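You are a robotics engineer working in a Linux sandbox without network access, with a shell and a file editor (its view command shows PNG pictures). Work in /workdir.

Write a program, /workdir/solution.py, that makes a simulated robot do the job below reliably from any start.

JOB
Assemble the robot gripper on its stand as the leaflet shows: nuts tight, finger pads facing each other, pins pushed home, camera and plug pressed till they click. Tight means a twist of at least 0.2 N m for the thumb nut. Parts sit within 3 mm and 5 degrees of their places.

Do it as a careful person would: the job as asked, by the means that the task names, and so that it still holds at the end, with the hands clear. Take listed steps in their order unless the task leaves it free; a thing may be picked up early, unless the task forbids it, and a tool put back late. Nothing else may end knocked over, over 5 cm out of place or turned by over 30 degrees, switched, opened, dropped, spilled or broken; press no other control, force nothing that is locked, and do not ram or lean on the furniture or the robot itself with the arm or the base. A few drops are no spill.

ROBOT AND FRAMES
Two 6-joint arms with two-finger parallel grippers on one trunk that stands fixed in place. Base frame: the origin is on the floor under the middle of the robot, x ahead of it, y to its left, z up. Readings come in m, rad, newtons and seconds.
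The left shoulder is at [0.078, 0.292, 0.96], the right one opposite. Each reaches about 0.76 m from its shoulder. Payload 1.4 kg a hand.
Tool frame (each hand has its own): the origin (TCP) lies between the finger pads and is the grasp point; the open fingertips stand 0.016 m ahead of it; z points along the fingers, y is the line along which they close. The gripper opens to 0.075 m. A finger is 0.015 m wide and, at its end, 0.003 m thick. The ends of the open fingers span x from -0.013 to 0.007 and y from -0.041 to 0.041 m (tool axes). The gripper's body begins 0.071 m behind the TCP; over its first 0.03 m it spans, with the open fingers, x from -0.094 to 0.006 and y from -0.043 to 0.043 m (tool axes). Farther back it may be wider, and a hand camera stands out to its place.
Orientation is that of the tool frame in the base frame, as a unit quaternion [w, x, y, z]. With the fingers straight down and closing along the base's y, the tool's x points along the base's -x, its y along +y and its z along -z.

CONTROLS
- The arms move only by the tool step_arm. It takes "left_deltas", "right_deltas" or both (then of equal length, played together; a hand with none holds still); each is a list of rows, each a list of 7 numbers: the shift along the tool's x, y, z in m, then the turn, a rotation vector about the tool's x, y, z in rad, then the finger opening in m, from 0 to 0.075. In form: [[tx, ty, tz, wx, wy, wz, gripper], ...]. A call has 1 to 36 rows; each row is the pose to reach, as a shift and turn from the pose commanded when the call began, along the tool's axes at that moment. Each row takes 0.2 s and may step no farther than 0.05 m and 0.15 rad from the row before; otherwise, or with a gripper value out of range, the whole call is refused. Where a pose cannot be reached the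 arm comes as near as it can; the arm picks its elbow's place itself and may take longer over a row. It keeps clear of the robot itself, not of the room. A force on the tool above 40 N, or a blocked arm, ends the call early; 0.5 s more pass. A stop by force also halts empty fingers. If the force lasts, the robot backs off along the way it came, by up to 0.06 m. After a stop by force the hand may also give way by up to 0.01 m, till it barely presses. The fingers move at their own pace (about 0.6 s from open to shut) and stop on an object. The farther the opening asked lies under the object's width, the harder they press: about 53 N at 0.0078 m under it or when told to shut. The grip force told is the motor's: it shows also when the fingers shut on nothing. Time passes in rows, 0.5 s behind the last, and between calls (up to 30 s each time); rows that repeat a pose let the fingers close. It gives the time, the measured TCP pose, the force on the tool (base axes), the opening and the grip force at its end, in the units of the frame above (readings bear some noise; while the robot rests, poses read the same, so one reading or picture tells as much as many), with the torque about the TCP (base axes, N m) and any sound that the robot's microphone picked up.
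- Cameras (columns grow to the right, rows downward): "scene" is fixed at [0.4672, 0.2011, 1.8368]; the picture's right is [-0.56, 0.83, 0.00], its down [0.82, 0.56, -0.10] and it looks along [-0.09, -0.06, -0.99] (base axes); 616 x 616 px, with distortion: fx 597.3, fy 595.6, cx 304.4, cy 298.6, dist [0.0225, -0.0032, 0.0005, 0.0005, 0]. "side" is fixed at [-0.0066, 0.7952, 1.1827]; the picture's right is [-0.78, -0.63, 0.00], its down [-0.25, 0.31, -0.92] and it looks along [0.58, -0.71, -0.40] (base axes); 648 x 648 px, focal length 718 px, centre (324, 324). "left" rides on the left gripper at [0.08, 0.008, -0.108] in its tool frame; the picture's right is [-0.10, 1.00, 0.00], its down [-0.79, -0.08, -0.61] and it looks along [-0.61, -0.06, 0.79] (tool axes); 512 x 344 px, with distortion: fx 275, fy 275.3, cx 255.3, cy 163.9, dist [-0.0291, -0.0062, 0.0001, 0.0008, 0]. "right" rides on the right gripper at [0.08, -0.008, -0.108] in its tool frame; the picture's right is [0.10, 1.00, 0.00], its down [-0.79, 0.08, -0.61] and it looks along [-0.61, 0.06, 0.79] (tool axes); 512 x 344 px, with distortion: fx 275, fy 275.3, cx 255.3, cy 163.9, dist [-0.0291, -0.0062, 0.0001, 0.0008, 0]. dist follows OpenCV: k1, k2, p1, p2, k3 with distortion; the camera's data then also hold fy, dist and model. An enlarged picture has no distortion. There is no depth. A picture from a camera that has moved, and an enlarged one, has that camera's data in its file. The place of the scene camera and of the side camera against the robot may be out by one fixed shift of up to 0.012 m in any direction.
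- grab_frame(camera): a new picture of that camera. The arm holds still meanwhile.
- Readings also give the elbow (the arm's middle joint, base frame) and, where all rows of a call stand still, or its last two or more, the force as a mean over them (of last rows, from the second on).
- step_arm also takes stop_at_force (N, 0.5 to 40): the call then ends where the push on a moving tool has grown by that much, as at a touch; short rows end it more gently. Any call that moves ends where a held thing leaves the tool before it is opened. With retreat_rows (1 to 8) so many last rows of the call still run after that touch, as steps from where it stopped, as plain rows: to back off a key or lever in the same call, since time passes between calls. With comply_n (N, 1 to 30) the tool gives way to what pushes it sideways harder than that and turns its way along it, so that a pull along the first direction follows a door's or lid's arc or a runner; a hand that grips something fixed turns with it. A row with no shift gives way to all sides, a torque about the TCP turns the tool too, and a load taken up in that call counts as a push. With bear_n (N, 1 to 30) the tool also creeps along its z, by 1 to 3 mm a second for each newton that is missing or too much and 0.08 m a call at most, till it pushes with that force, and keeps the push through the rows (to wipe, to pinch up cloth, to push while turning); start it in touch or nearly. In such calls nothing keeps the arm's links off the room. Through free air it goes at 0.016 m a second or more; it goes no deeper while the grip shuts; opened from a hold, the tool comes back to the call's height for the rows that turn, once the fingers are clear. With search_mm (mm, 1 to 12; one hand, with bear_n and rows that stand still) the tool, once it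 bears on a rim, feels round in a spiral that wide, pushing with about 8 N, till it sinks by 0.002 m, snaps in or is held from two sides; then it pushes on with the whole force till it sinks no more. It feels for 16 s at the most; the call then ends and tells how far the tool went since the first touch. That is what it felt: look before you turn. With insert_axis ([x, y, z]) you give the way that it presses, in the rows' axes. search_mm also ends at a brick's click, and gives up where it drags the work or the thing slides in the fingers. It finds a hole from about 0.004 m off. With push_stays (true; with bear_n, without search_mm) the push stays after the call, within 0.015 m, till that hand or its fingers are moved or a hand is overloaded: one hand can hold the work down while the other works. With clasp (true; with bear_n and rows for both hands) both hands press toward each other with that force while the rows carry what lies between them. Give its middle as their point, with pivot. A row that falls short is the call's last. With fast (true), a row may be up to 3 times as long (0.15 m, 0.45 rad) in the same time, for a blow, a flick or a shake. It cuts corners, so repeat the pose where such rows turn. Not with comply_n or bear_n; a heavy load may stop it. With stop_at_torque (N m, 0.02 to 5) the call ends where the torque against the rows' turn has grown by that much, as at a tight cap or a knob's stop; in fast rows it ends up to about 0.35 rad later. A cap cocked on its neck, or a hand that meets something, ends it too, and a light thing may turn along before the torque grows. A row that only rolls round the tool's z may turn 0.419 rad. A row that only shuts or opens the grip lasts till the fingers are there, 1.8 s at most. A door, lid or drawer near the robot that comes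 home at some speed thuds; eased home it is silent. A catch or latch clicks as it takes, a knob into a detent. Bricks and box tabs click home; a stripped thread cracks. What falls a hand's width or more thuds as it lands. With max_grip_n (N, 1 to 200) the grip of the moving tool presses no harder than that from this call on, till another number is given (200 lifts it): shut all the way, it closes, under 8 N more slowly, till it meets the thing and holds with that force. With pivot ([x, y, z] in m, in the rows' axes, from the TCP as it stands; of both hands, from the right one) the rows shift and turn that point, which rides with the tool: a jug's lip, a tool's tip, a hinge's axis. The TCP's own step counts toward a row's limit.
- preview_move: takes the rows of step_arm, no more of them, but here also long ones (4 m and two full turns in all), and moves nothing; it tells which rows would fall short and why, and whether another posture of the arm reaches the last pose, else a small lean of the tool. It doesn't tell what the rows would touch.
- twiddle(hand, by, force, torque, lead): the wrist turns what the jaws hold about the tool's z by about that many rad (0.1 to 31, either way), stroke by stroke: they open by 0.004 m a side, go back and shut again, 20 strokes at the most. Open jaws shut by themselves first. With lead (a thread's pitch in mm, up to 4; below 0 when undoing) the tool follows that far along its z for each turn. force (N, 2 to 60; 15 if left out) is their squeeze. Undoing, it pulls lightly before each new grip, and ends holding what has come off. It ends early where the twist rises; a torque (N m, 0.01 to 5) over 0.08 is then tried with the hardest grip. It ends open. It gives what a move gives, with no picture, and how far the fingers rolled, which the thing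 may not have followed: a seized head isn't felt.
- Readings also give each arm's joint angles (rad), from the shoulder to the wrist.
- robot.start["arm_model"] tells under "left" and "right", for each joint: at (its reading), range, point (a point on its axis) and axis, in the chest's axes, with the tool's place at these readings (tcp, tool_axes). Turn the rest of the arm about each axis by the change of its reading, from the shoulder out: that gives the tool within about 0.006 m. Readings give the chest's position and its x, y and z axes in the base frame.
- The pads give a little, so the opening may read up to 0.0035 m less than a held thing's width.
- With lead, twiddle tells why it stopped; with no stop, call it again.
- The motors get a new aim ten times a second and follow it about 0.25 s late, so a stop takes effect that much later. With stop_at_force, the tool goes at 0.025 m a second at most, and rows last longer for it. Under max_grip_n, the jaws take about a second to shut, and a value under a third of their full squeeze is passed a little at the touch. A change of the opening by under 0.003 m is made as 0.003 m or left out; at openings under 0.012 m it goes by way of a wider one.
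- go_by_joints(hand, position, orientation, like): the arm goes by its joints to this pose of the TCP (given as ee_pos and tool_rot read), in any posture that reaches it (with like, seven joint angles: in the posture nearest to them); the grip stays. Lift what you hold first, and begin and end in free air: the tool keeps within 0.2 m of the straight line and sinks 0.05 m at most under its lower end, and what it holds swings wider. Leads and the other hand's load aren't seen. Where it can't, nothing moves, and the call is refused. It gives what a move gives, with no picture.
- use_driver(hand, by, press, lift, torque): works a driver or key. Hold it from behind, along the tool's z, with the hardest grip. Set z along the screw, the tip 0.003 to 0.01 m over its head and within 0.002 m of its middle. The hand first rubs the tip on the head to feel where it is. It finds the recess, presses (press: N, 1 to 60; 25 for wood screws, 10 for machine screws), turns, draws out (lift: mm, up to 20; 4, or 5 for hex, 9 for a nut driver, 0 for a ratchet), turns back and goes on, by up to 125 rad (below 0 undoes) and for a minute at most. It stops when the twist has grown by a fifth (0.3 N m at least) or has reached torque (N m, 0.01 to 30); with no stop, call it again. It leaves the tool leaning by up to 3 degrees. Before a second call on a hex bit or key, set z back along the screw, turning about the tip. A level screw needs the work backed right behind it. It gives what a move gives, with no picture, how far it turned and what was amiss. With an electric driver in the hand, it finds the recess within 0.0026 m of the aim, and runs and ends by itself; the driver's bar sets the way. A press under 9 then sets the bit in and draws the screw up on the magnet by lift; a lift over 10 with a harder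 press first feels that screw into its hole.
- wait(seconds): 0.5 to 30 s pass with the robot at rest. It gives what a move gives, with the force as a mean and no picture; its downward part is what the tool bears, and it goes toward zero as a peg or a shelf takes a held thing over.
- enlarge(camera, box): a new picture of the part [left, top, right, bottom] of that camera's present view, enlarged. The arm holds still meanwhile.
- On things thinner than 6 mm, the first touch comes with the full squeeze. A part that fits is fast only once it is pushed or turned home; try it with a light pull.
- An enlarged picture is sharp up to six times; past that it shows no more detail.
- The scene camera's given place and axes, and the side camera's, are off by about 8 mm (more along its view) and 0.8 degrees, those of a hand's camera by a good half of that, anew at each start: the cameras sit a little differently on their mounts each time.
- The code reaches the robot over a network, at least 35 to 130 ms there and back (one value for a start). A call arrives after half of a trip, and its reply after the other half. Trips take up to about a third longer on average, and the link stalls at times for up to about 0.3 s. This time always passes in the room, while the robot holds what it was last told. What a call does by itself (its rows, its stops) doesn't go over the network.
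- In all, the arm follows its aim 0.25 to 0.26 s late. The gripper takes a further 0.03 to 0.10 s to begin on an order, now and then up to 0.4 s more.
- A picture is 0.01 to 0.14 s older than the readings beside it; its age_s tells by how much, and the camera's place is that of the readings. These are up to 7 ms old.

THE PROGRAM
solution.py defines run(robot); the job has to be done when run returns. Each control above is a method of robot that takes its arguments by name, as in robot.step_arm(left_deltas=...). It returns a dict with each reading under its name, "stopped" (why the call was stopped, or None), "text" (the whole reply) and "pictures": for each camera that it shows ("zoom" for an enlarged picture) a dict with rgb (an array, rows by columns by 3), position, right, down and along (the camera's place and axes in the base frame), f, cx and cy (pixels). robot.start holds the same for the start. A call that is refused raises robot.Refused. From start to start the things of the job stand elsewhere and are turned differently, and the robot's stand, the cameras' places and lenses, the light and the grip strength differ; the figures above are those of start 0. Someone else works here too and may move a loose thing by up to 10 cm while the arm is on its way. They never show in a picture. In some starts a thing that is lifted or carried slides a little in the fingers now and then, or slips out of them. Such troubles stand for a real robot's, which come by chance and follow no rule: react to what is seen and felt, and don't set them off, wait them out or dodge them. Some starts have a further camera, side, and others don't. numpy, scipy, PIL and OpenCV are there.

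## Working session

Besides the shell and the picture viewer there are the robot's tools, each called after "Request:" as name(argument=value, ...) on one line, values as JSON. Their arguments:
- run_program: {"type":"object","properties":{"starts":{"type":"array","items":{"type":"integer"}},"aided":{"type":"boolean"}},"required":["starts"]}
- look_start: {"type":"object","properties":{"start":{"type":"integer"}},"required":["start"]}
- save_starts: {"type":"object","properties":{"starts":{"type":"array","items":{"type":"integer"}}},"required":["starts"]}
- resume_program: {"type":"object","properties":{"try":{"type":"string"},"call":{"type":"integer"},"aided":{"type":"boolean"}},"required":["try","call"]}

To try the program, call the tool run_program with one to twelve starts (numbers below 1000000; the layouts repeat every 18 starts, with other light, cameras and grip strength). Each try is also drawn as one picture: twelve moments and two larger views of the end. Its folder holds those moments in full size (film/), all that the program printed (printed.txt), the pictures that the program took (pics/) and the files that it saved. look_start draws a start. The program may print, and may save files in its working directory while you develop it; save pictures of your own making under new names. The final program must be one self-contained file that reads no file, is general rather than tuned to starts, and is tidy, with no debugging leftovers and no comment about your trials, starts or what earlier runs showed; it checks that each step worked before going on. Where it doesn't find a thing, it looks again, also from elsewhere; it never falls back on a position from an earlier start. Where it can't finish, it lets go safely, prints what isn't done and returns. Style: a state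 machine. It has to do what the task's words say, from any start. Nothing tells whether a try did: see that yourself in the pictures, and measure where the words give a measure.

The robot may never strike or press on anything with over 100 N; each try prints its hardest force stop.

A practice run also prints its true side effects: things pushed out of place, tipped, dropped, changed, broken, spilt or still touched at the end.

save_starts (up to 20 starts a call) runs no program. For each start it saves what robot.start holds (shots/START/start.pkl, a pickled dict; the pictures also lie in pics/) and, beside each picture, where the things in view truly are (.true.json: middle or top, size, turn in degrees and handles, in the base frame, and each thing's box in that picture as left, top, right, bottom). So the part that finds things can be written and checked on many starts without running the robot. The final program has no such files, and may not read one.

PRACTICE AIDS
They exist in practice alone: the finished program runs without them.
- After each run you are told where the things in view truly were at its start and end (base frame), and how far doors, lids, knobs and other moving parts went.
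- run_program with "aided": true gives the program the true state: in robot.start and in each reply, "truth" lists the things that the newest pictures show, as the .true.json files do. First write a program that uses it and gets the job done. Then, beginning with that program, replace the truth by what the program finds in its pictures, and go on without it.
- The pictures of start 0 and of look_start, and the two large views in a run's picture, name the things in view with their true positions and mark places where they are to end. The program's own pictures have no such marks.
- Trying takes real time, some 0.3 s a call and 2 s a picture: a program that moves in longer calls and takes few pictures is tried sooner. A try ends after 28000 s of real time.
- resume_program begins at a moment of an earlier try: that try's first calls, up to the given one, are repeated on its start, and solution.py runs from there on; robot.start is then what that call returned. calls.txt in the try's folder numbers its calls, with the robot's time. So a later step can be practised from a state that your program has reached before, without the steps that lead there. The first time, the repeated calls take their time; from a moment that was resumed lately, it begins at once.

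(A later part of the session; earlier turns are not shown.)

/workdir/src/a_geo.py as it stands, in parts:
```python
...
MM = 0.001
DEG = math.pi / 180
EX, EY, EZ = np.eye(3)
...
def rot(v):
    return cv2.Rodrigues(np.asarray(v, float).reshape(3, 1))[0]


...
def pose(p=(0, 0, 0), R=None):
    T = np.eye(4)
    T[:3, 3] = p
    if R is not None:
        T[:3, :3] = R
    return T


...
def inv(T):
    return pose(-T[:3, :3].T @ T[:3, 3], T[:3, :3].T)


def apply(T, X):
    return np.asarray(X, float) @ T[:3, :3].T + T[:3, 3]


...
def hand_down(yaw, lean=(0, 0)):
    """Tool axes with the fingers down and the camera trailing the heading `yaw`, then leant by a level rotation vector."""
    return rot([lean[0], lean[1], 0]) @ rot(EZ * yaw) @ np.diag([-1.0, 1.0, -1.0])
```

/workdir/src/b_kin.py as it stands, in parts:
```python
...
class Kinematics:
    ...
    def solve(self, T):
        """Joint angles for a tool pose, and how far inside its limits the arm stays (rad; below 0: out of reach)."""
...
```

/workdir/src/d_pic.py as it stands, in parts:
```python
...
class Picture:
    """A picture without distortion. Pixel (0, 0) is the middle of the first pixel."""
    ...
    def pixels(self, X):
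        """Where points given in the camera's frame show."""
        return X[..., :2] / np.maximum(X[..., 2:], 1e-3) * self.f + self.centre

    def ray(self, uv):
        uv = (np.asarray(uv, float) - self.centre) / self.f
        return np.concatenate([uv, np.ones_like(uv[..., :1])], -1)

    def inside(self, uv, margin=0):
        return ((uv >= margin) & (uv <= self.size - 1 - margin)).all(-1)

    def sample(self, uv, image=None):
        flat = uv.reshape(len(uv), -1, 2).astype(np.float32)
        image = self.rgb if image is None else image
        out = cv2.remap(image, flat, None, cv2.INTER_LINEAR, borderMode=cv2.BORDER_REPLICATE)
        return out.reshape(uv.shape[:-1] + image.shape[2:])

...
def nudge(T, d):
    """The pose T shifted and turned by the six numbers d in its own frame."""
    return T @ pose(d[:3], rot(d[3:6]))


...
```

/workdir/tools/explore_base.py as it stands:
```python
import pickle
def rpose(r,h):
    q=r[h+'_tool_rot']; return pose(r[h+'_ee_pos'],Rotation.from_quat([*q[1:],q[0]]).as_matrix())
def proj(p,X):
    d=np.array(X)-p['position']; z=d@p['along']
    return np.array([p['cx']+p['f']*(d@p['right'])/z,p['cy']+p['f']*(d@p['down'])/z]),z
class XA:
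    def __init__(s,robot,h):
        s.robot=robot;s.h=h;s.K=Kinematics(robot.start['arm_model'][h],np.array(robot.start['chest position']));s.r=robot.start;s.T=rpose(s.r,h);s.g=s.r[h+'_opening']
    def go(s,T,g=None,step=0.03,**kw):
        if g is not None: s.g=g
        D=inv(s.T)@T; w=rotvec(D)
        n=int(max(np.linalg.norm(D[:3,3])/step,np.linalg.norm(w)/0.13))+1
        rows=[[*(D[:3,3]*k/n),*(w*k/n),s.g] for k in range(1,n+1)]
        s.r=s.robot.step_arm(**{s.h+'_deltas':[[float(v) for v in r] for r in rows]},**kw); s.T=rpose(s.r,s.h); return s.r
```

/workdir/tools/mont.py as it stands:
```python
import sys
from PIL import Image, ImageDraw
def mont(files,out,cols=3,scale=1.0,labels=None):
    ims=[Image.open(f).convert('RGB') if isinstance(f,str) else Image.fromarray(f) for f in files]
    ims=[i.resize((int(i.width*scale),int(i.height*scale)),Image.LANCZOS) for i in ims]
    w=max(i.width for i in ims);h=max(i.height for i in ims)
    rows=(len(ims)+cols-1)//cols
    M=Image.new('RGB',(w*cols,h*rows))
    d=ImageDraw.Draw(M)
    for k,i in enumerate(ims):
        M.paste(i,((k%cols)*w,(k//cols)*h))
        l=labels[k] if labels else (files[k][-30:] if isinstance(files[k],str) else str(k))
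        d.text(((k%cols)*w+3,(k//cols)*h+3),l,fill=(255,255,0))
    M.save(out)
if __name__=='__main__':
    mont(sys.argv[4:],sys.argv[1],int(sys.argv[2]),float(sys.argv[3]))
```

View /workdir/v/a.png

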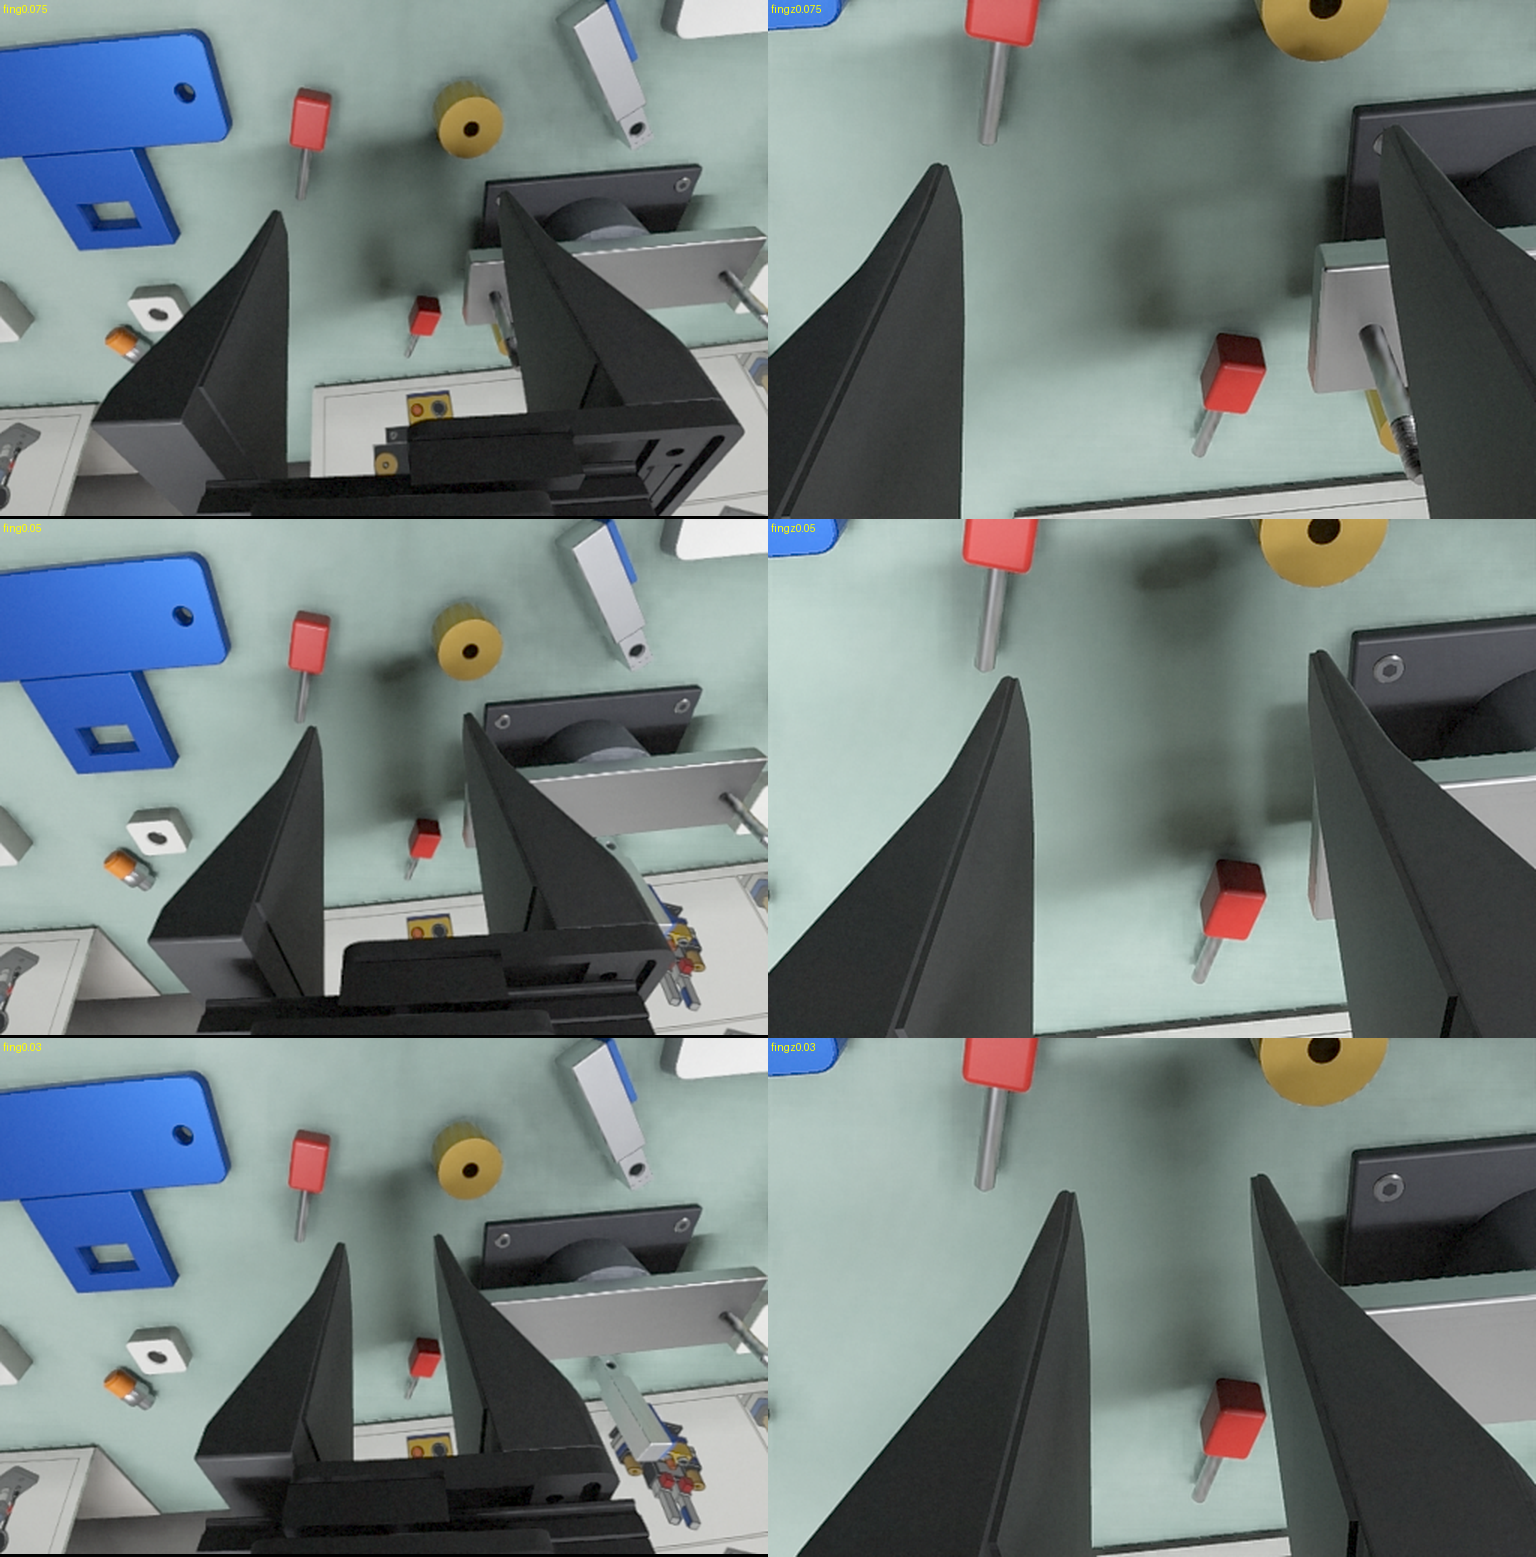

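```bash
cd /workdir; export OMP_NUM_THREADS=1 OPENBLAS_NUM_THREADS=1; cat > tools/fing.py <<'E'
exec(open('tools/dev.py').read())
from scipy.optimize import least_squares
def rpose(r,h):
    q=r[h+'_tool_rot']; return pose(r[h+'_ee_pos'],Rotation.from_quat([*q[1:],q[0]]).as_matrix())
z=pickle.load(open('runs/006_start5/z.pkl','rb'))
V=[]
X0={}
for s in range(18):
    d=pickle.load(open(f'shots/{s}/start.pkl','rb'))
    for h in('left','right'):
        p=Picture(d['pictures'][h],h); X=inv(rpose(d,h))@p.told
        X0[s,h]=X
        V.append(((s,h),p,d[h+'_opening']))
for h in('left','right'):
    A=np.array([X0[s,h] for s in range(18)]); print(h,A.mean(0).round(5).tolist(),A.std(0).max(0))
for e in z:
    if e[1] in('fing','fingz') and e[4][e[0]+'_opening']>0.01: V.append(((5,e[0]),Picture(e[3],e[0]),e[4][e[0]+'_opening']))
keys=sorted(X0)
# back-project silhouettes of one zoom picture on the inner plane
k,p,g=[v for v in V if v[1].f>500 and v[0][1]=='left'][0]
for uv in [(950,165),(961,212),(965,350),(960,517),(1382,133),(1385,190),(1400,340),(1430,517),(945,165),(800,517),(1395,128),(1535,370)]:
    u=np.array([(uv[0]-768)/1.5,uv[1]/1.5]); r=X0[k][:3,:3]@p.ray(u); o=X0[k][:3,3]
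    y=g/2*np.sign(r[1]); print(uv,(o+r*(y-o[1])/r[1])/MM)
pickle.dump((V,X0),open('v/fing.pkl','wb'))
E
python3 tools/fing.py
```

```text
left [[-0.09773, -0.78709, -0.60904, 0.07995], [0.99521, -0.07721, -0.05991, 0.00782], [0.00012, -0.61198, 0.79087, -0.10797], [0.0, 0.0, 0.0, 1.0]] [0.001 0.001 0.001 0.   ]
right [[0.09717, -0.78705, -0.60918, 0.07984], [0.99527, 0.07691, 0.05939, -0.00773], [0.00011, -0.61207, 0.7908, -0.10815], [0.0, 0.0, 0.0, 1.0]] [0.001 0.001 0.001 0.   ]
(950, 165) [  0.958 -37.5    21.194]
(961, 212) [ -8.907 -37.5    19.729]
(965, 350) [-27.046 -37.5     0.435]
(960, 517) [-42.704 -37.5   -24.834]
(1382, 133) [11.765 37.5    2.381]
(1385, 190) [ 4.17  37.5   -2.272]
(1400, 340) [-12.936  37.5   -18.25 ]
(1430, 517) [-25.964  37.5   -40.563]
(945, 165) [  2.643 -37.5    18.58 ]
(800, 517) [  5.762 -37.5   -56.591]
(1395, 128) [16.593 37.5   -4.364]
(1535, 370) [ 21.38   37.5   -56.359]
```

```bash
cd /workdir; export OMP_NUM_THREADS=1 OPENBLAS_NUM_THREADS=1; cat > tools/fing2.py <<'E'
exec(open('tools/dev.py').read())
from scipy.optimize import least_squares
from scipy.sparse import lil_matrix
V0=pickle.load(open('runs/006_start5/z.pkl','rb'))
def rpose(r,h):
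    q=r[h+'_tool_rot']; return pose(r[h+'_ee_pos'],Rotation.from_quat([*q[1:],q[0]]).as_matrix())
V=[];X0={}
for s in range(18):
    d=pickle.load(open(f'shots/{s}/start.pkl','rb'))
    for h in('left','right'):
        p=Picture(d['pictures'][h],h); X0[s,h]=inv(rpose(d,h))@p.told
        V.append(((s,h),p,d[h+'_opening']))
for e in V0:
    if e[1] in('fing','fingz') and e[4][e[0]+'_opening']>0.01: V.append(((5,e[0]),Picture(e[3],e[0]),e[4][e[0]+'_opening']))
keys=sorted(X0)
# polyline: inner far edge from base to tip, then outer near edge from tip to base  (x, y-g/2, z)
P0=np.array([[-33,0,-32],[-20,0,-9],[-3,0,9],[5,0,13],[5,3,13],[7,6,-8],[10,22,-50]],float)
free=[(i,j) for i in range(len(P0)) for j in range(3) if not(i<4 and j==1)]
def unpack(x):
    P=P0.copy()
    for v,(i,j) in zip(x,free): P[i,j]+=v
    return P,x[len(free):].reshape(-1,6)
S=np.concatenate([i+np.linspace(0.15,0.85,n) for i,n in enumerate([8,8,5,2,8,10])])
def proj(P,m,v,side,s=S):
    k,p,g=v; i=s.astype(int); f=(s-i)[:,None]
    X=P[i]*(1-f)+P[i+1]*f; X=X*MM; X[:,1]=side*(X[:,1]+g/2)
    return p.pixels(apply(inv(nudge(X0[k],m*[MM,MM,MM,DEG,DEG,DEG])),X))
x=np.zeros(len(free)+6*len(keys))
def measure(x,reach):
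    P,M=unpack(x);out=[]
    for v in V:
        m=M[keys.index(v[0])];p=v[1]
        for side in(-1,1):
            uv=proj(P,m,v,side);t=proj(P,m,v,side,S+0.01)-uv;n=t[:,::-1]*[1,-1]*(-side);n/=np.linalg.norm(n,axis=1,keepdims=True)
            if side*(proj(P,m,v,side)[-1,0]-proj(P,m,v,side)[0,0])*side*n[-1,0]*side<0: n=-n
            r=reach*p.f/275; st=np.arange(-r-2,r+2.1,0.5)
            pr=p.sample(uv[:,None]+st[:,None]*n[:,None]).mean(2); d=pr[:,4:]-pr[:,:-4]
            b=d[:,1:-1].argmax(1)+1;a=np.arange(len(b)); o=st[2:-2][b]+0.25*(d[a,b-1]-d[a,b+1])/np.minimum(d[a,b-1]-2*d[a,b]+d[a,b+1],-1e-6)
            w=(d[a,b]>25)*(pr[a,b]<70)*p.inside(uv,4)
            out.append((v,side,uv+o.clip(-99,99)[:,None]*n,n,w))
    return out
def res(x,Z):
    P,M=unpack(x)
    return np.concatenate([w*((proj(P,M[keys.index(v[0])],v,side)-q)*n).sum(1)/0.4 for v,side,q,n,w in Z]+[x[:len(free)]/4,(M/[3,3,3,.35,.35,.35]).ravel()])
for reach,sc in((18,12),(12,6),(6,3),(3,1.5),(2,1),(2,1)):
    Z=measure(x,reach)
    sp=lil_matrix((len(res(x,Z)),len(x)))
    for j,zz in enumerate(Z):
        k=keys.index(zz[0][0]);sp[j*len(S):(j+1)*len(S),:len(free)]=1;sp[j*len(S):(j+1)*len(S),len(free)+6*k:len(free)+6*k+6]=1
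    for j in range(len(x)): sp[len(Z)*len(S)+j,j]=1
    for it in range(4):
        r=res(x,Z);W=np.ones(len(r));nz=len(Z)*len(S);W[:nz]=1/np.sqrt(1+(r[:nz]/sc)**2)
        J=np.zeros((len(r),len(x)))
        for j in range(len(free)):
            d=x.copy();d[j]+=1e-3;J[:,j]=(res(d,Z)-r)/1e-3
        for c in range(6):
            d=x.copy();d[len(free)+c::6]+=1e-3;dr=(res(d,Z)-r)/1e-3
            for k in range(len(keys)):
                j=len(free)+6*k+c;rows=sp[:,j].nonzero()[0];J[rows,j]=dr[rows]
        x=x-np.linalg.solve((J*W[:,None]).T@(J*W[:,None]),(J*W[:,None]).T@(r*W))
    r=res(x,Z)[:nz];print(reach,np.median(np.abs(r[r!=0]))*0.4,(r!=0).mean())
P,M=unpack(x);print(P.round(2));print(M.std(0),M.mean(0));print(M[10],M[11])
ims=[]
for v in V[:2]+V[37:40:2]:
    im=cv2.resize((255*(v[1].raw/255.)**0.6).astype(np.uint8),None,fx=1.5,fy=1.5)
    for side in(-1,1):
        for u in proj(P,M[keys.index(v[0])],v,side,np.arange(0,5.99,0.1)): cv2.circle(im,tuple(np.round((u+.5)*1.5-.5).astype(int)),1,(255,0,255))
    ims.append(im)
mont(ims,'v/a.png',2)
E
time python3 tools/fing2.py
```

```text
18 0.8070005418132173 0.5213414634146342
12 0.5085721782028217 0.5103189493433395
6 0.33747774263676145 0.4723264540337711
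3 0.29299171780162225 0.4519230769230769
2 0.2628469635029907 0.4474671669793621
2 0.22242395623417455 0.4448874296435272
[[-33.27   0.   -29.37]
 [-18.24   0.    -4.51]
 [ -4.55   0.    11.96]
 [  3.55   0.    13.13]
 [ 10.53   0.38   9.18]
 [ 12.77   3.5  -20.48]
 [ 12.69  17.2  -53.04]]
[3.288 2.718 8.741 0.421 0.502 0.452] [ 0.2    0.124  0.276 -0.002  0.182 -0.023]
[-8.685  0.893 -5.52  -0.233  1.57  -1.064] [-3.348 -1.632 -8.603 -1.35   2.543 -0.642]
real	0m16.642s
user	0m16.316s
sys	0m0.364s
```

View /workdir/v/a.png

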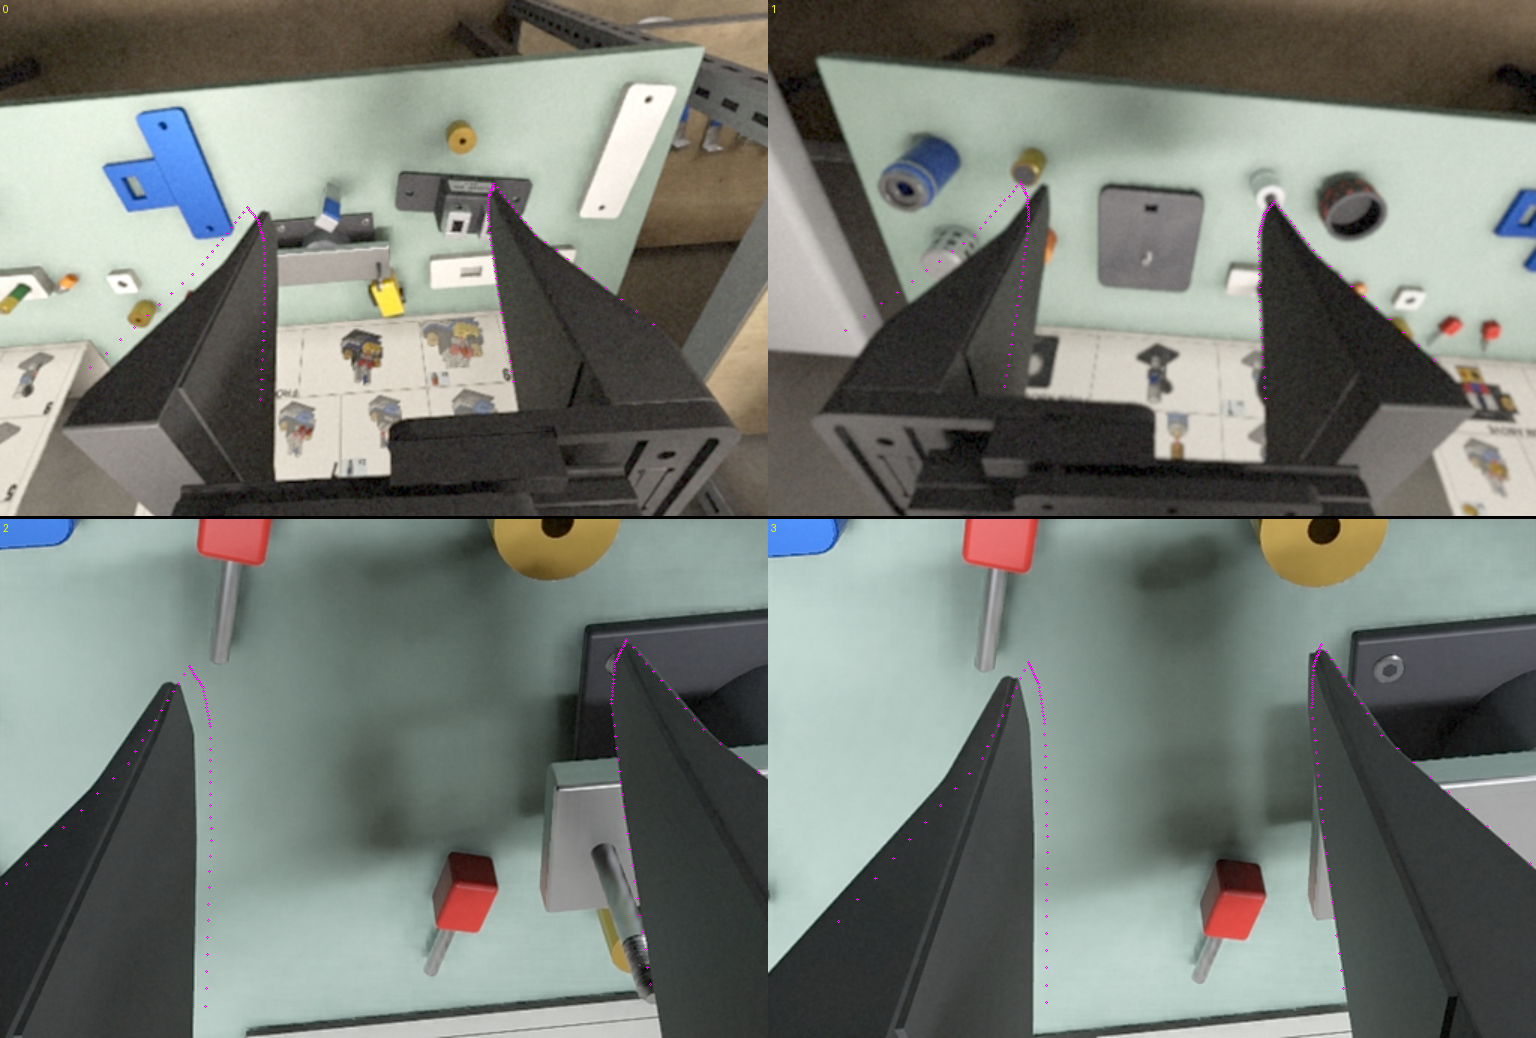

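```bash
cd /workdir; export OMP_NUM_THREADS=1 OPENBLAS_NUM_THREADS=1; python3 - <<'E'
s=open('tools/fing2.py').read()
s=s.replace("            if side*(proj(P,m,v,side)[-1,0]-proj(P,m,v,side)[0,0])*side*n[-1,0]*side<0: n=-n\n","            if n[-1,0]*side<0: n=-n\n")
open('tools/fing2.py','w').write(s)
E
time python3 tools/fing2.py
```

```text
18 0.33320346972059833 0.825984990619137
12 0.16482858323616711 0.8543621013133208
6 0.11669382124823169 0.8395872420262664
3 0.11352689078351219 0.8388836772983115
2 0.1047563177332661 0.8386491557223265
2 0.10340641700335645 0.8400562851782364
[[-35.59   0.   -30.62]
 [-16.56   0.    -0.76]
 [ -4.18   0.    13.22]
 [  6.18   0.    13.16]
 [  6.5    2.79  13.63]
 [  6.79   7.52 -13.91]
 [  7.11  22.41 -50.  ]]
[2.579 2.826 5.367 0.266 0.207 0.286] [ 0.295  0.055 -0.131 -0.012  0.018 -0.007]
[-2.852 -1.118  1.194 -0.451  0.072  0.092] [ 4.537  0.341 -4.768 -0.412 -0.073  0.272]
real	0m17.883s
user	0m17.484s
sys	0m0.325s
```

View /workdir/v/a.png

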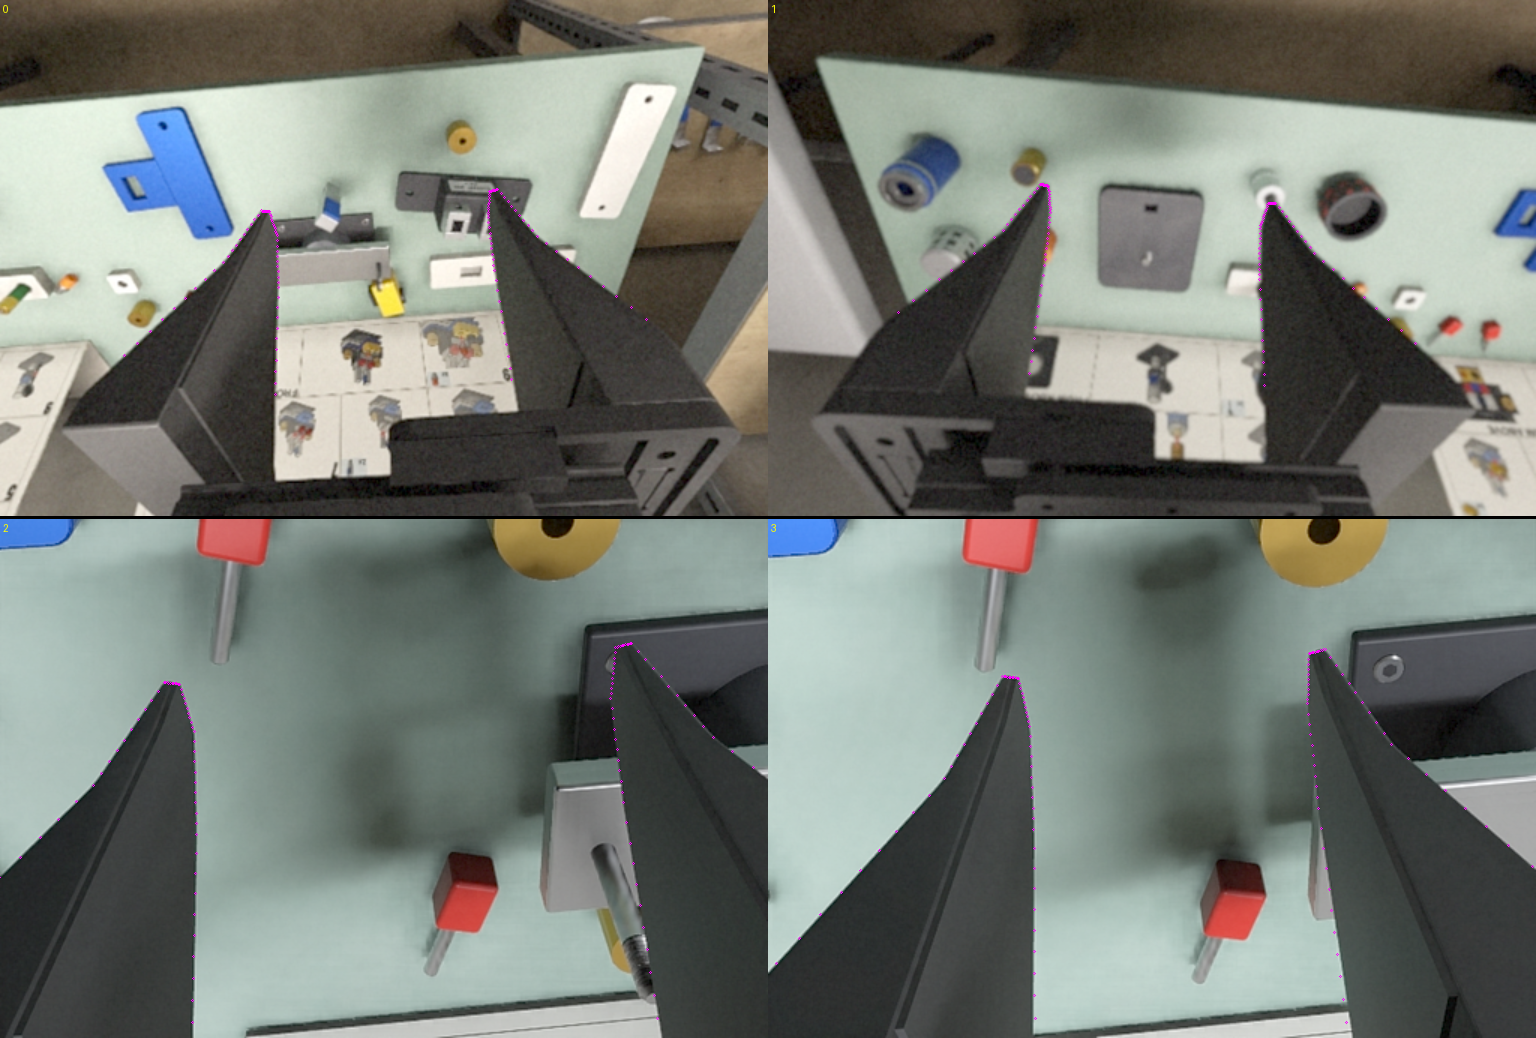

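```bash
cd /workdir; export OMP_NUM_THREADS=1; python3 - <<'E'
exec(open('tools/dev.py').read())
d=pickle.load(open('shots/5/start.pkl','rb'))
for k,v in d.items():
    if k not in('pictures','text','arm_model'): print(k,v)
for c,p in d['pictures'].items(): print(c,{k:(v if k!='rgb' else v.shape) for k,v in p.items()})
z=pickle.load(open('runs/006_start5/z.pkl','rb'))
for e in z:
    if e[0]=='scene': print(e[1],{k:(v if k!='rgb' else v.shape) for k,v in e[3].items()}); 
print(z[30][4])
E
head -c 1500 runs/006_start5/calls.txt
```

```text
stopped None
time 0.0
left_ee_pos [0.2758, 0.1878, 1.0325]
left_tool_rot [0.0, 0.001, 1.0, -0.003]
left_wrist_force [-0.3, 1.5, -0.6]
left_wrist_torque [0.0, 0.01, -0.04]
left_opening 0.075
left_grasp_force 0.1
left_joint angles [0.403, 0.058, 0.0, 1.557, 1.525, 1.566, 0.403]
left_elbow [0.0919, 0.286, 1.224]
right_ee_pos [0.3112, -0.1114, 0.9719]
right_tool_rot [-0.009, -0.004, 1.0, -0.003]
right_wrist_force [0.0, -0.4, -0.3]
right_wrist_torque [-0.02, -0.01, 0.0]
right_opening 0.075
right_grasp_force 0.1
right_joint angles [0.567, 0.321, 0.0, 1.487, 1.354, 1.567, 0.56]
right_elbow [0.147, -0.2449, 1.211]
chest position [0.0002, 0.0001, 0.96]
chest axes [[1.0, -0.0004, 0.0], [0.0004, 1.0, 0.0], [0.0, 0.0, 1.0]]
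scene {'position': array([0.558, 0.091, 1.701]), 'right': array([0.16 , 0.987, 0.   ]), 'down': array([ 0.964, -0.157, -0.217]), 'along': array([-0.214,  0.035, -0.976]), 'f': 763.7, 'cx': 304.4, 'cy': 298.6, 'fy': 761.5, 'dist': array([ 0.022, -0.003,  0.001,  0.001,  0.   ]), 'model': 'radial', 'age_s': 0.075, 'rgb': (616, 616, 3)}
right {'position': array([ 0.233, -0.119,  1.081]), 'right': array([-0.105,  0.995, -0.006]), 'down': array([0.8  , 0.087, 0.594]), 'along': array([ 0.591,  0.058, -0.804]), 'f': 275.0, 'cx': 255.3, 'cy': 163.9, 'fy': 275.3, 'dist': array([-0.029, -0.006,  0.   ,  0.001,  0.   ]), 'model': 'radial', 'age_s': 0.039, 'rgb': (344, 512, 3)}
left {'position': array([0.196, 0.196, 1.141]), 'right': array([ 0.098,  0.995, -0.006]), 'down': array([ 0.789, -0.074,  0.61 ]), 'along': array([ 0.606, -0.064, -0.793]), 'f': 275.0, 'cx': 255.3, 'cy': 163.9, 'fy': 275.3, 'dist': array([-0.029, -0.006,  0.   ,  0.001,  0.   ]), 'model': 'radial', 'age_s': 0.024, 'rgb': (344, 512, 3)}
side {'position': array([ 0.066, -0.997,  1.121]), 'right': array([ 0.945, -0.328,  0.   ]), 'down': array([-0.079, -0.227, -0.971]), 'along': array([ 0.318,  0.917, -0.241]), 'f': 890.2, 'cx': 324.0, 'cy': 324.0, 'age_s': 0.076, 'rgb': (648, 648, 3)}
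ext {'position': array([0.558, 0.091, 1.701]), 'right': array([0.16 , 0.987, 0.   ]), 'down': array([ 0.964, -0.157, -0.217]), 'along': array([-0.214,  0.035, -0.976]), 'f': 1302.2, 'cx': 352.0, 'cy': 178.7, 'age_s': 0.055, 'rgb': (616, 616, 3)}
ext {'position': array([0.558, 0.091, 1.701]), 'right': array([0.16 , 0.987, 0.   ]), 'down': array([ 0.964, -0.157, -0.217]), 'along': array([-0.214,  0.035, -0.976]), 'f': 1294.5, 'cx': 397.3, 'cy': 218.5, 'age_s': 0.075, 'rgb': (616, 616, 3)}
ext {'position': array([0.558, 0.091, 1.701]), 'right': array([0.16 , 0.987, 0.   ]), 'down': array([ 0.964, -0.157, -0.217]), 'along': array([-0.214,  0.035, -0.976]), 'f': 1284.5, 'cx': 387.5, 'cy': 191.4, 'age_s': 0.103, 'rgb': (616, 616, 3)}
ext {'position': array([0.558, 0.091, 1.701]), 'right': array([0.16 , 0.987, 0.   ]), 'down': array([ 0.964, -0.157, -0.217]), 'along': array([-0.214,  0.035, -0.976]), 'f': 1301.9, 'cx': 324.0, 'cy': 207.7, 'age_s': 0.057, 'rgb': (616, 616, 3)}
ext {'position': array([0.558, 0.091, 1.701]), 'right': array([0.16 , 0.987, 0.   ]), 'down': array([ 0.964, -0.157, -0.217]), 'along': array([-0.214,  0.035, -0.976]), 'f': 1357.2, 'cx': 376.0, 'cy': 316.2, 'age_s': 0.077, 'rgb': (616, 616, 3)}
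{'stopped': None, 'time': 84.0, 'left_ee_pos': [0.4425, 0.1014, 0.8484], 'left_tool_rot': [0.004, 0.233, 0.972, -0.004], 'left_wrist_force': [-1.4, 0.4, -0.9], 'left_mean force': [-2.21, 1.13, -0.48], 'left_wrist_torque': [-0.04, -0.05, 0.03], 'left_opening': 0.075, 'left_grasp_force': 0.1, 'left_joint angles': [0.476, 0.88, 0.0, 1.087, 1.164, 1.566, 0.005], 'left_elbow': [0.259, 0.1969, 1.1279], 'right_ee_pos': [0.2002, -0.4196, 0.9813], 'right_tool_rot': [0.003, 0.297, 0.955, -0.001], 'right_wrist_force': [-0.8, 0.7, -0.3], 'right_mean force': [-0.31, 0.96, -0.59], 'right_wrist_torque': [0.0, -0.01, -0.02], 'right_opening': 0.075, 'right_grasp_force': 0.0, 'right_joint angles': [-0.688, -0.175, 0.0, 1.977, 1.332, 1.571, -0.084], 'right_elbow': [0.0399, -0.2839, 1.2199], 'chest position': [0.0002, 0.0001, 0.96], 'chest axes': [[1.0, 0.0, 0.0], [0.0, 1.0, 0.0], [0.0, 0.0, 1.0]]}
1 2.4 s step_arm
2 5.3 s step_arm
3 9.3 s step_arm
4 10.6 s step_arm
5 11.4 s step_arm
6 13.0 s wait
7 13.1 s grab_frame
8 13.2 s enlarge
9 14.3 s step_arm
10 15.9 s wait
11 16.0 s grab_frame
12 16.1 s enlarge
13 17.1 s step_arm
14 18.8 s wait
15 18.9 s grab_frame
16 19.0 s enlarge
17 19.8 s step_arm
18 21.4 s wait
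19 21.5 s grab_frame
20 21.6 s enlarge
21 22.7 s step_arm
22 24.3 s wait
23 24.4 s grab_frame
24 24.5 s enlarge
25 25.7 s step_arm
26 27.0 s step_arm
27 28.6 s wait
28 28.7 s enlarge
29 28.8 s enlarge
30 32.5 s step_arm
31 34.1 s wait
32 34.2 s enlarge
33 34.3 s enlarge
34 36.3 s step_arm
35 37.9 s wait
36 38.0 s enlarge
37 38.2 s enlarge
38 42.4 s step_arm
39 44.0 s wait
40 44.1 s enlarge
41 44.3 s enlarge
42 47.3 s step_arm
43 48.9 s wait
44 49.0 s enlarge
45 49.1 s enlarge
46 51.2 s step_arm
47 54.8 s step_arm
48 58.4 s step_arm
49 59.6 s step_arm
50 60.5 s step_arm
51 62.1 s wait
52 62.2 s grab_frame
53 62.3 s enlarge
54 63.3 s step_arm
55 64.9 s wait
56 65.1 s grab_frame
57 65.2 s enlarge
58 66.2 s step_arm
59 67.8 s wait
60 67.9 s grab_frame
61 68.0 s enlarge
62 69.1 s step_arm
63 70.7 s wait
64 70.8 s grab_frame
65 70.9 s enlarge
66 71.9 s step_arm
67 73.6 s wait
68 73.7 s grab_frame
69 73.8 s enlarge
70 75.0 s step_arm
71 78.6 s step_arm
72 79.5 s step_arm
73 82.9 s step_arm
74 84.0 s wait
75 84.1 s grab_frame
76 84.2 s enlarge
77 85.0 s step_arm
78 86.2 s wait
79 86.3 s grab_frame
80 86.4 s enlarge
81 87.2 s step_arm
82 88.3 s wait
83 88.5 s grab_frame
84 
```

```bash
cd /workdir; python3 - <<'E'
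import pickle
d=pickle.load(open('shots/5/start.pkl','rb'))
p=d['pictures']['left'];print({k:(v.tolist() if hasattr(v,'tolist') else v) for k,v in p.items() if k!='rgb'})
print(d['arm_model']['left'])
z=pickle.load(open('runs/006_start5/z.pkl','rb'))
p=z[31][3];print({k:(v.tolist() if hasattr(v,'tolist') else v) for k,v in p.items() if k!='rgb'})
for s in range(18):
    d=pickle.load(open(f'shots/{s}/start.pkl','rb'));p=d['pictures']
    print(s,d['chest position'],p['scene']['position'].round(2),round(p['scene']['f']),p['side']['position'].round(2),round(p['side']['f']),p['left']['f'],d['left_ee_pos'],d['right_ee_pos'])
E
cat tools/e2.py | head -60
```

```text
{'position': [0.1959, 0.1963, 1.1405], 'right': [0.0981, 0.9951, -0.0058], 'down': [0.7893, -0.0743, 0.6095], 'along': [0.6062, -0.0644, -0.7928], 'f': 275.0, 'cx': 255.3, 'cy': 163.9, 'fy': 275.3, 'dist': [-0.0291, -0.0062, 0.0001, 0.0008, 0.0], 'model': 'radial', 'age_s': 0.024}
{'at': [0.40369, 0.05707, 0.0, 1.55771, 1.52559, 1.56556, 0.40335], 'range': [[-2.58309, 3.01942], [-1.53589, 2.05949], [0.0, 0.0], [0.03491, 3.05433], [-1.53589, 1.53589], [0.03491, 3.10669], [-2.05949, 2.05949]], 'point': [[0.06, 0.3, -0.0409], [0.0784, 0.2921, 0.0], [0.0784, 0.2921, 0.0], [0.0922, 0.2862, 0.2636], [0.3198, 0.189, 0.3127], [0.3562, 0.1735, 0.2388], [0.3198, 0.1888, 0.2034]], 'axis': [[0.0, 0.0, -1.0], [0.3929, 0.9196, 0.0], [0.0, 0.0, 0.0], [0.3929, 0.9196, 0.0], [0.3929, 0.9196, 0.0], [0.9196, -0.3929, 0.0013], [0.0009, 0.0053, 1.0]], 'slides': [False, False, False, False, False, False, False], 'tcp': [0.2757, 0.1881, 0.0725], 'tool_axes': [[-1.0, 0.0005, 0.0009], [0.0005, 1.0, -0.0053], [-0.0009, -0.0053, -1.0]]}
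{'position': [0.3741, 0.1452, 0.9553], 'right': [0.5385, 0.8425, -0.0067], 'down': [0.6641, -0.4196, 0.6187], 'along': [0.5186, -0.3377, -0.7856], 'f': 541.8, 'cx': 254.9, 'cy': 268.8, 'age_s': 0.026}
0 [0.0, -0.0, 0.9602] [0.47 0.2  1.84] 597 [-0.01  0.8   1.18] 718 275.0 [0.2848, 0.174, 0.9971] [0.2786, -0.4408, 0.9707]
1 [-0.0001, -0.0, 0.96] [ 0.41 -0.41  1.71] 680 [-0.06  0.99  1.29] 890 275.0 [0.2687, 0.0562, 0.9716] [0.2313, -0.494, 0.97]
2 [0.0002, 0.0001, 0.9599] [ 0.47 -0.    1.72] 575 [ 0.06 -0.8   1.18] 742 275.0 [0.2735, 0.0211, 0.9723] [0.3328, -0.3204, 0.9718]
3 [0.0, -0.0001, 0.96] [0.5  0.05 1.84] 560 [-0.12  0.79  1.22] 820 275.0 [0.2586, 0.575, 0.9726] [0.3393, -0.2019, 0.9718]
4 [-0.0001, 0.0001, 0.9599] [0.35 0.14 1.75] 620 [ 0.19 -0.55  1.16] 659 275.0 [0.1509, 0.5291, 1.0159] [0.2665, -0.0624, 0.998]
5 [0.0002, 0.0001, 0.96] [0.56 0.09 1.7 ] 764 [ 0.07 -1.    1.12] 890 275.0 [0.2758, 0.1878, 1.0325] [0.3112, -0.1114, 0.9719]
6 [0.0001, 0.0002, 0.9599] [0.46 0.19 1.75] 701 [ 0.   -0.75  1.21] 862 275.0 [0.2677, 0.0515, 0.9725] [0.3625, -0.262, 0.9716]
7 [0.0, 0.0001, 0.9601] [ 0.21 -0.12  1.77] 573 [-0.12 -1.1   1.16] 890 275.0 [0.3051, 0.1396, 0.9718] [0.2735, -0.4423, 1.0119]
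8 [-0.0001, -0.0001, 0.9599] [ 0.15 -0.09  1.84] 621 [0.07 0.83 1.27] 683 275.0 [0.342, 0.2867, 1.0288] [0.2892, -0.4164, 0.9693]
9 [-0.0, -0.0, 0.9602] [0.24 0.19 1.74] 631 [-0.37 -0.15  1.25] 588 275.0 [0.2863, 0.4222, 0.9678] [0.3635, -0.263, 0.9721]
10 [-0.0001, 0.0001, 0.9601] [0.5  0.37 1.71] 778 [ 0.05 -0.73  1.16] 890 275.0 [0.3015, 0.147, 0.9723] [0.3152, -0.1137, 0.9718]
11 [-0.0002, -0.0001, 0.96] [0.57 0.49 1.71] 598 [-0.15  0.76  1.2 ] 890 275.0 [0.3452, 0.231, 0.973] [0.3186, -0.0985, 0.972]
12 [-0.0, 0.0, 0.9599] [0.26 0.15 1.73] 652 [ 0.31 -0.67  1.08] 707 275.0 [0.2451, 0.4808, 1.0256] [0.3159, -0.1137, 0.9727]
13 [0.0001, 0.0002, 0.9599] [0.18 0.31 1.72] 686 [ 0.06 -0.57  1.14] 890 275.0 [0.1694, 0.5236, 1.0156] [0.3155, -0.1054, 0.9719]
14 [-0.0001, -0.0001, 0.9602] [0.53 0.05 1.75] 702 [-0.29  0.93  1.39] 890 275.0 [0.2916, 0.1626, 1.011] [0.3164, -0.1067, 0.9721]
15 [0.0001, 0.0, 0.96] [0.08 0.18 1.75] 769 [-0.05 -0.68  1.18] 728 275.0 [0.2088, 0.5009, 0.9722] [0.342, -0.199, 0.9721]
16 [-0.0001, 0.0, 0.9601] [0.5  0.14 1.75] 582 [ 0.03 -0.69  1.24] 749 275.0 [0.3105, 0.121, 0.9726] [0.2958, -0.1549, 1.02]
17 [-0.0, 0.0001, 0.96] [0.38 0.15 1.74] 623 [-0.37 -0.16  1.24] 582 275.0 [0.2878, 0.4204, 0.9694] [0.2829, -0.1769, 1.0134]
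def run(robot):
    A={h:XA(robot,h) for h in('left','right')}
    park={'left':pose([0.2,0.42,0.98],hand_down(0.6)),'right':pose([0.2,-0.42,0.98],hand_down(-0.6))}
    out=[]
    def shot(cam,tag,box=None,a=None):
        r=robot.grab_frame(camera=cam) if box is None else robot.enlarge(camera=cam,box=box)
        p=list(r['pictures'].values())[0]
        out.append((cam,tag,box,p,{k:v for k,v in a.r.items() if k not in('text','truth','pictures')} if a else None)); return p
    def zoom(cam,tag,X,half,a):
        p=robot.start['pictures'][cam]; uv,z=proj(p,X); h=p['f']*half/z; uv=np.clip(uv,h,p['rgb'].shape[0]-h)
        shot(cam,tag,[int(uv[0]-h),int(uv[1]-h),int(uv[0]+h),int(uv[1]+h)],a)
    for h in A: A[h].go(park[h])
    for h,y in(('left',0.0),('right',-0.05)):
        a=A[h]
        a.go(pose([0.42,y,0.86],hand_down(0))); a.go(pose([0.42,y,0.80],hand_down(0)))
        for g in(0.075,0.05,0.03,0.015,0.0):
            a.go(a.T,g); a.r=robot.wait(seconds=1)
            shot(h,'fing',None,a); shot(h,'fingz',[128,86,384,258],a)
        a.go(pose([0.42,y,0.88],hand_down(0)),0.075)
        if h=='left':
          for yaw,lean in((0,0),(-100,0),(-50,0),(70,0),(0,45)):
            a.go(pose([0.45,0.08,0.88],hand_down(yaw*DEG,(0,-lean*DEG)))); a.r=robot.wait(seconds=1)
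            for c in('side','scene'): zoom(c,'ext',apply(a.T,[-0.02,0,-0.11]),0.17,a)
          a.go(pose([0.45,0.08,0.88],hand_down(0)))
        a.go(park[h])
    rng=np.random.default_rng(0)
    for h in A:
        a=A[h]
        X=np.array([0.47,0.09,0.74])
        az=heading(X-a.K.foot)
        for yaw,lean in((0,0),(0,15),(0,30),(-60,10),(-100,10),(60,10),(100,10),(100,30)):
            if h=='right': lean+=10
            R=hand_down(az+yaw*DEG,(math.sin(az)*lean*DEG,-math.cos(az)*lean*DEG))
            al=R@np.array([-0.45,0,0.89]); c=R@np.array([0.08,0,-0.108])
            d=(0.85-(X[2]-c[2]))/-al[2]
            Tt=pose(X-al*d-c,R)
            if a.K.solve(Tt)[1]<0.03 or Tt[0,3]>0.55: continue
            a.go(pose(a.T[:3,3]+[0,0,.0],a.T[:3,:3]))
            for k in range(6):
                amp=[0,0.003,0.003,0.01,0.01,0.02][k]
                T=pose(rng.uniform(-1,1,3)*amp*[1,1,0.5])@Tt@turned(rng.uniform(-1,1,3)*amp*2)
                a.go(T); a.r=robot.wait(seconds=0.5)
                shot(h,'cal',None,a); shot(h,'calz',[128,30,384,202],a)
        a.go(park[h])
    pickle.dump(out,open('z.pkl','wb'))
```

```bash
cd /workdir; cat > tools/e4.py <<'E'
def run(robot):
    A={h:XA(robot,h) for h in('left','right')}
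    def park(s): return pose([0.06+0.165*math.cos(0.85),s*(0.3+0.165*math.sin(0.85)),1.0],hand_down(s*0.85))
    S={'left':1,'right':-1}
    out=[]
    def shot(cam,tag,box=None,a=None):
        r=robot.grab_frame(camera=cam) if box is None else robot.enlarge(camera=cam,box=box)
        p=list(r['pictures'].values())[0]
        out.append((cam,tag,box,p,{k:v for k,v in a.r.items() if k not in('text','truth','pictures')} if a else None)); return p
    for h in A:
        r=A[h].go(park(S[h]))
        if r['stopped']: print(r['stopped'])
    shot('scene','full')
    if 'side' in robot.start['pictures']: shot('side','full')
    for i in range(4):
        for j in range(4): shot('scene','tile',[154*i,154*j,154*i+154,154*j+154])
    for h in A:
        a=A[h];s=S[h]
        for x,y,yaw,lean in((0.33,0.28,0,-10),(0.36,0.12,-45,0),(0.36,0.0,30,-10)):
            r=a.go(pose([x,s*y,0.97],hand_down(s*yaw*DEG)@rot(EY*-lean*DEG)))
            if r['stopped']: print(r['stopped'])
            a.r=robot.wait(seconds=0.5);shot(h,'view',None,a)
        a.go(park(s))
    pickle.dump((robot.start,out),open('z.pkl','wb'))
E
cat src/a_geo.py src/b_kin.py tools/explore_base.py tools/e4.py > solution.py; df -h . | tail -1
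```

```text
/dev/vda        252G  2.0G   80G   3% /
```

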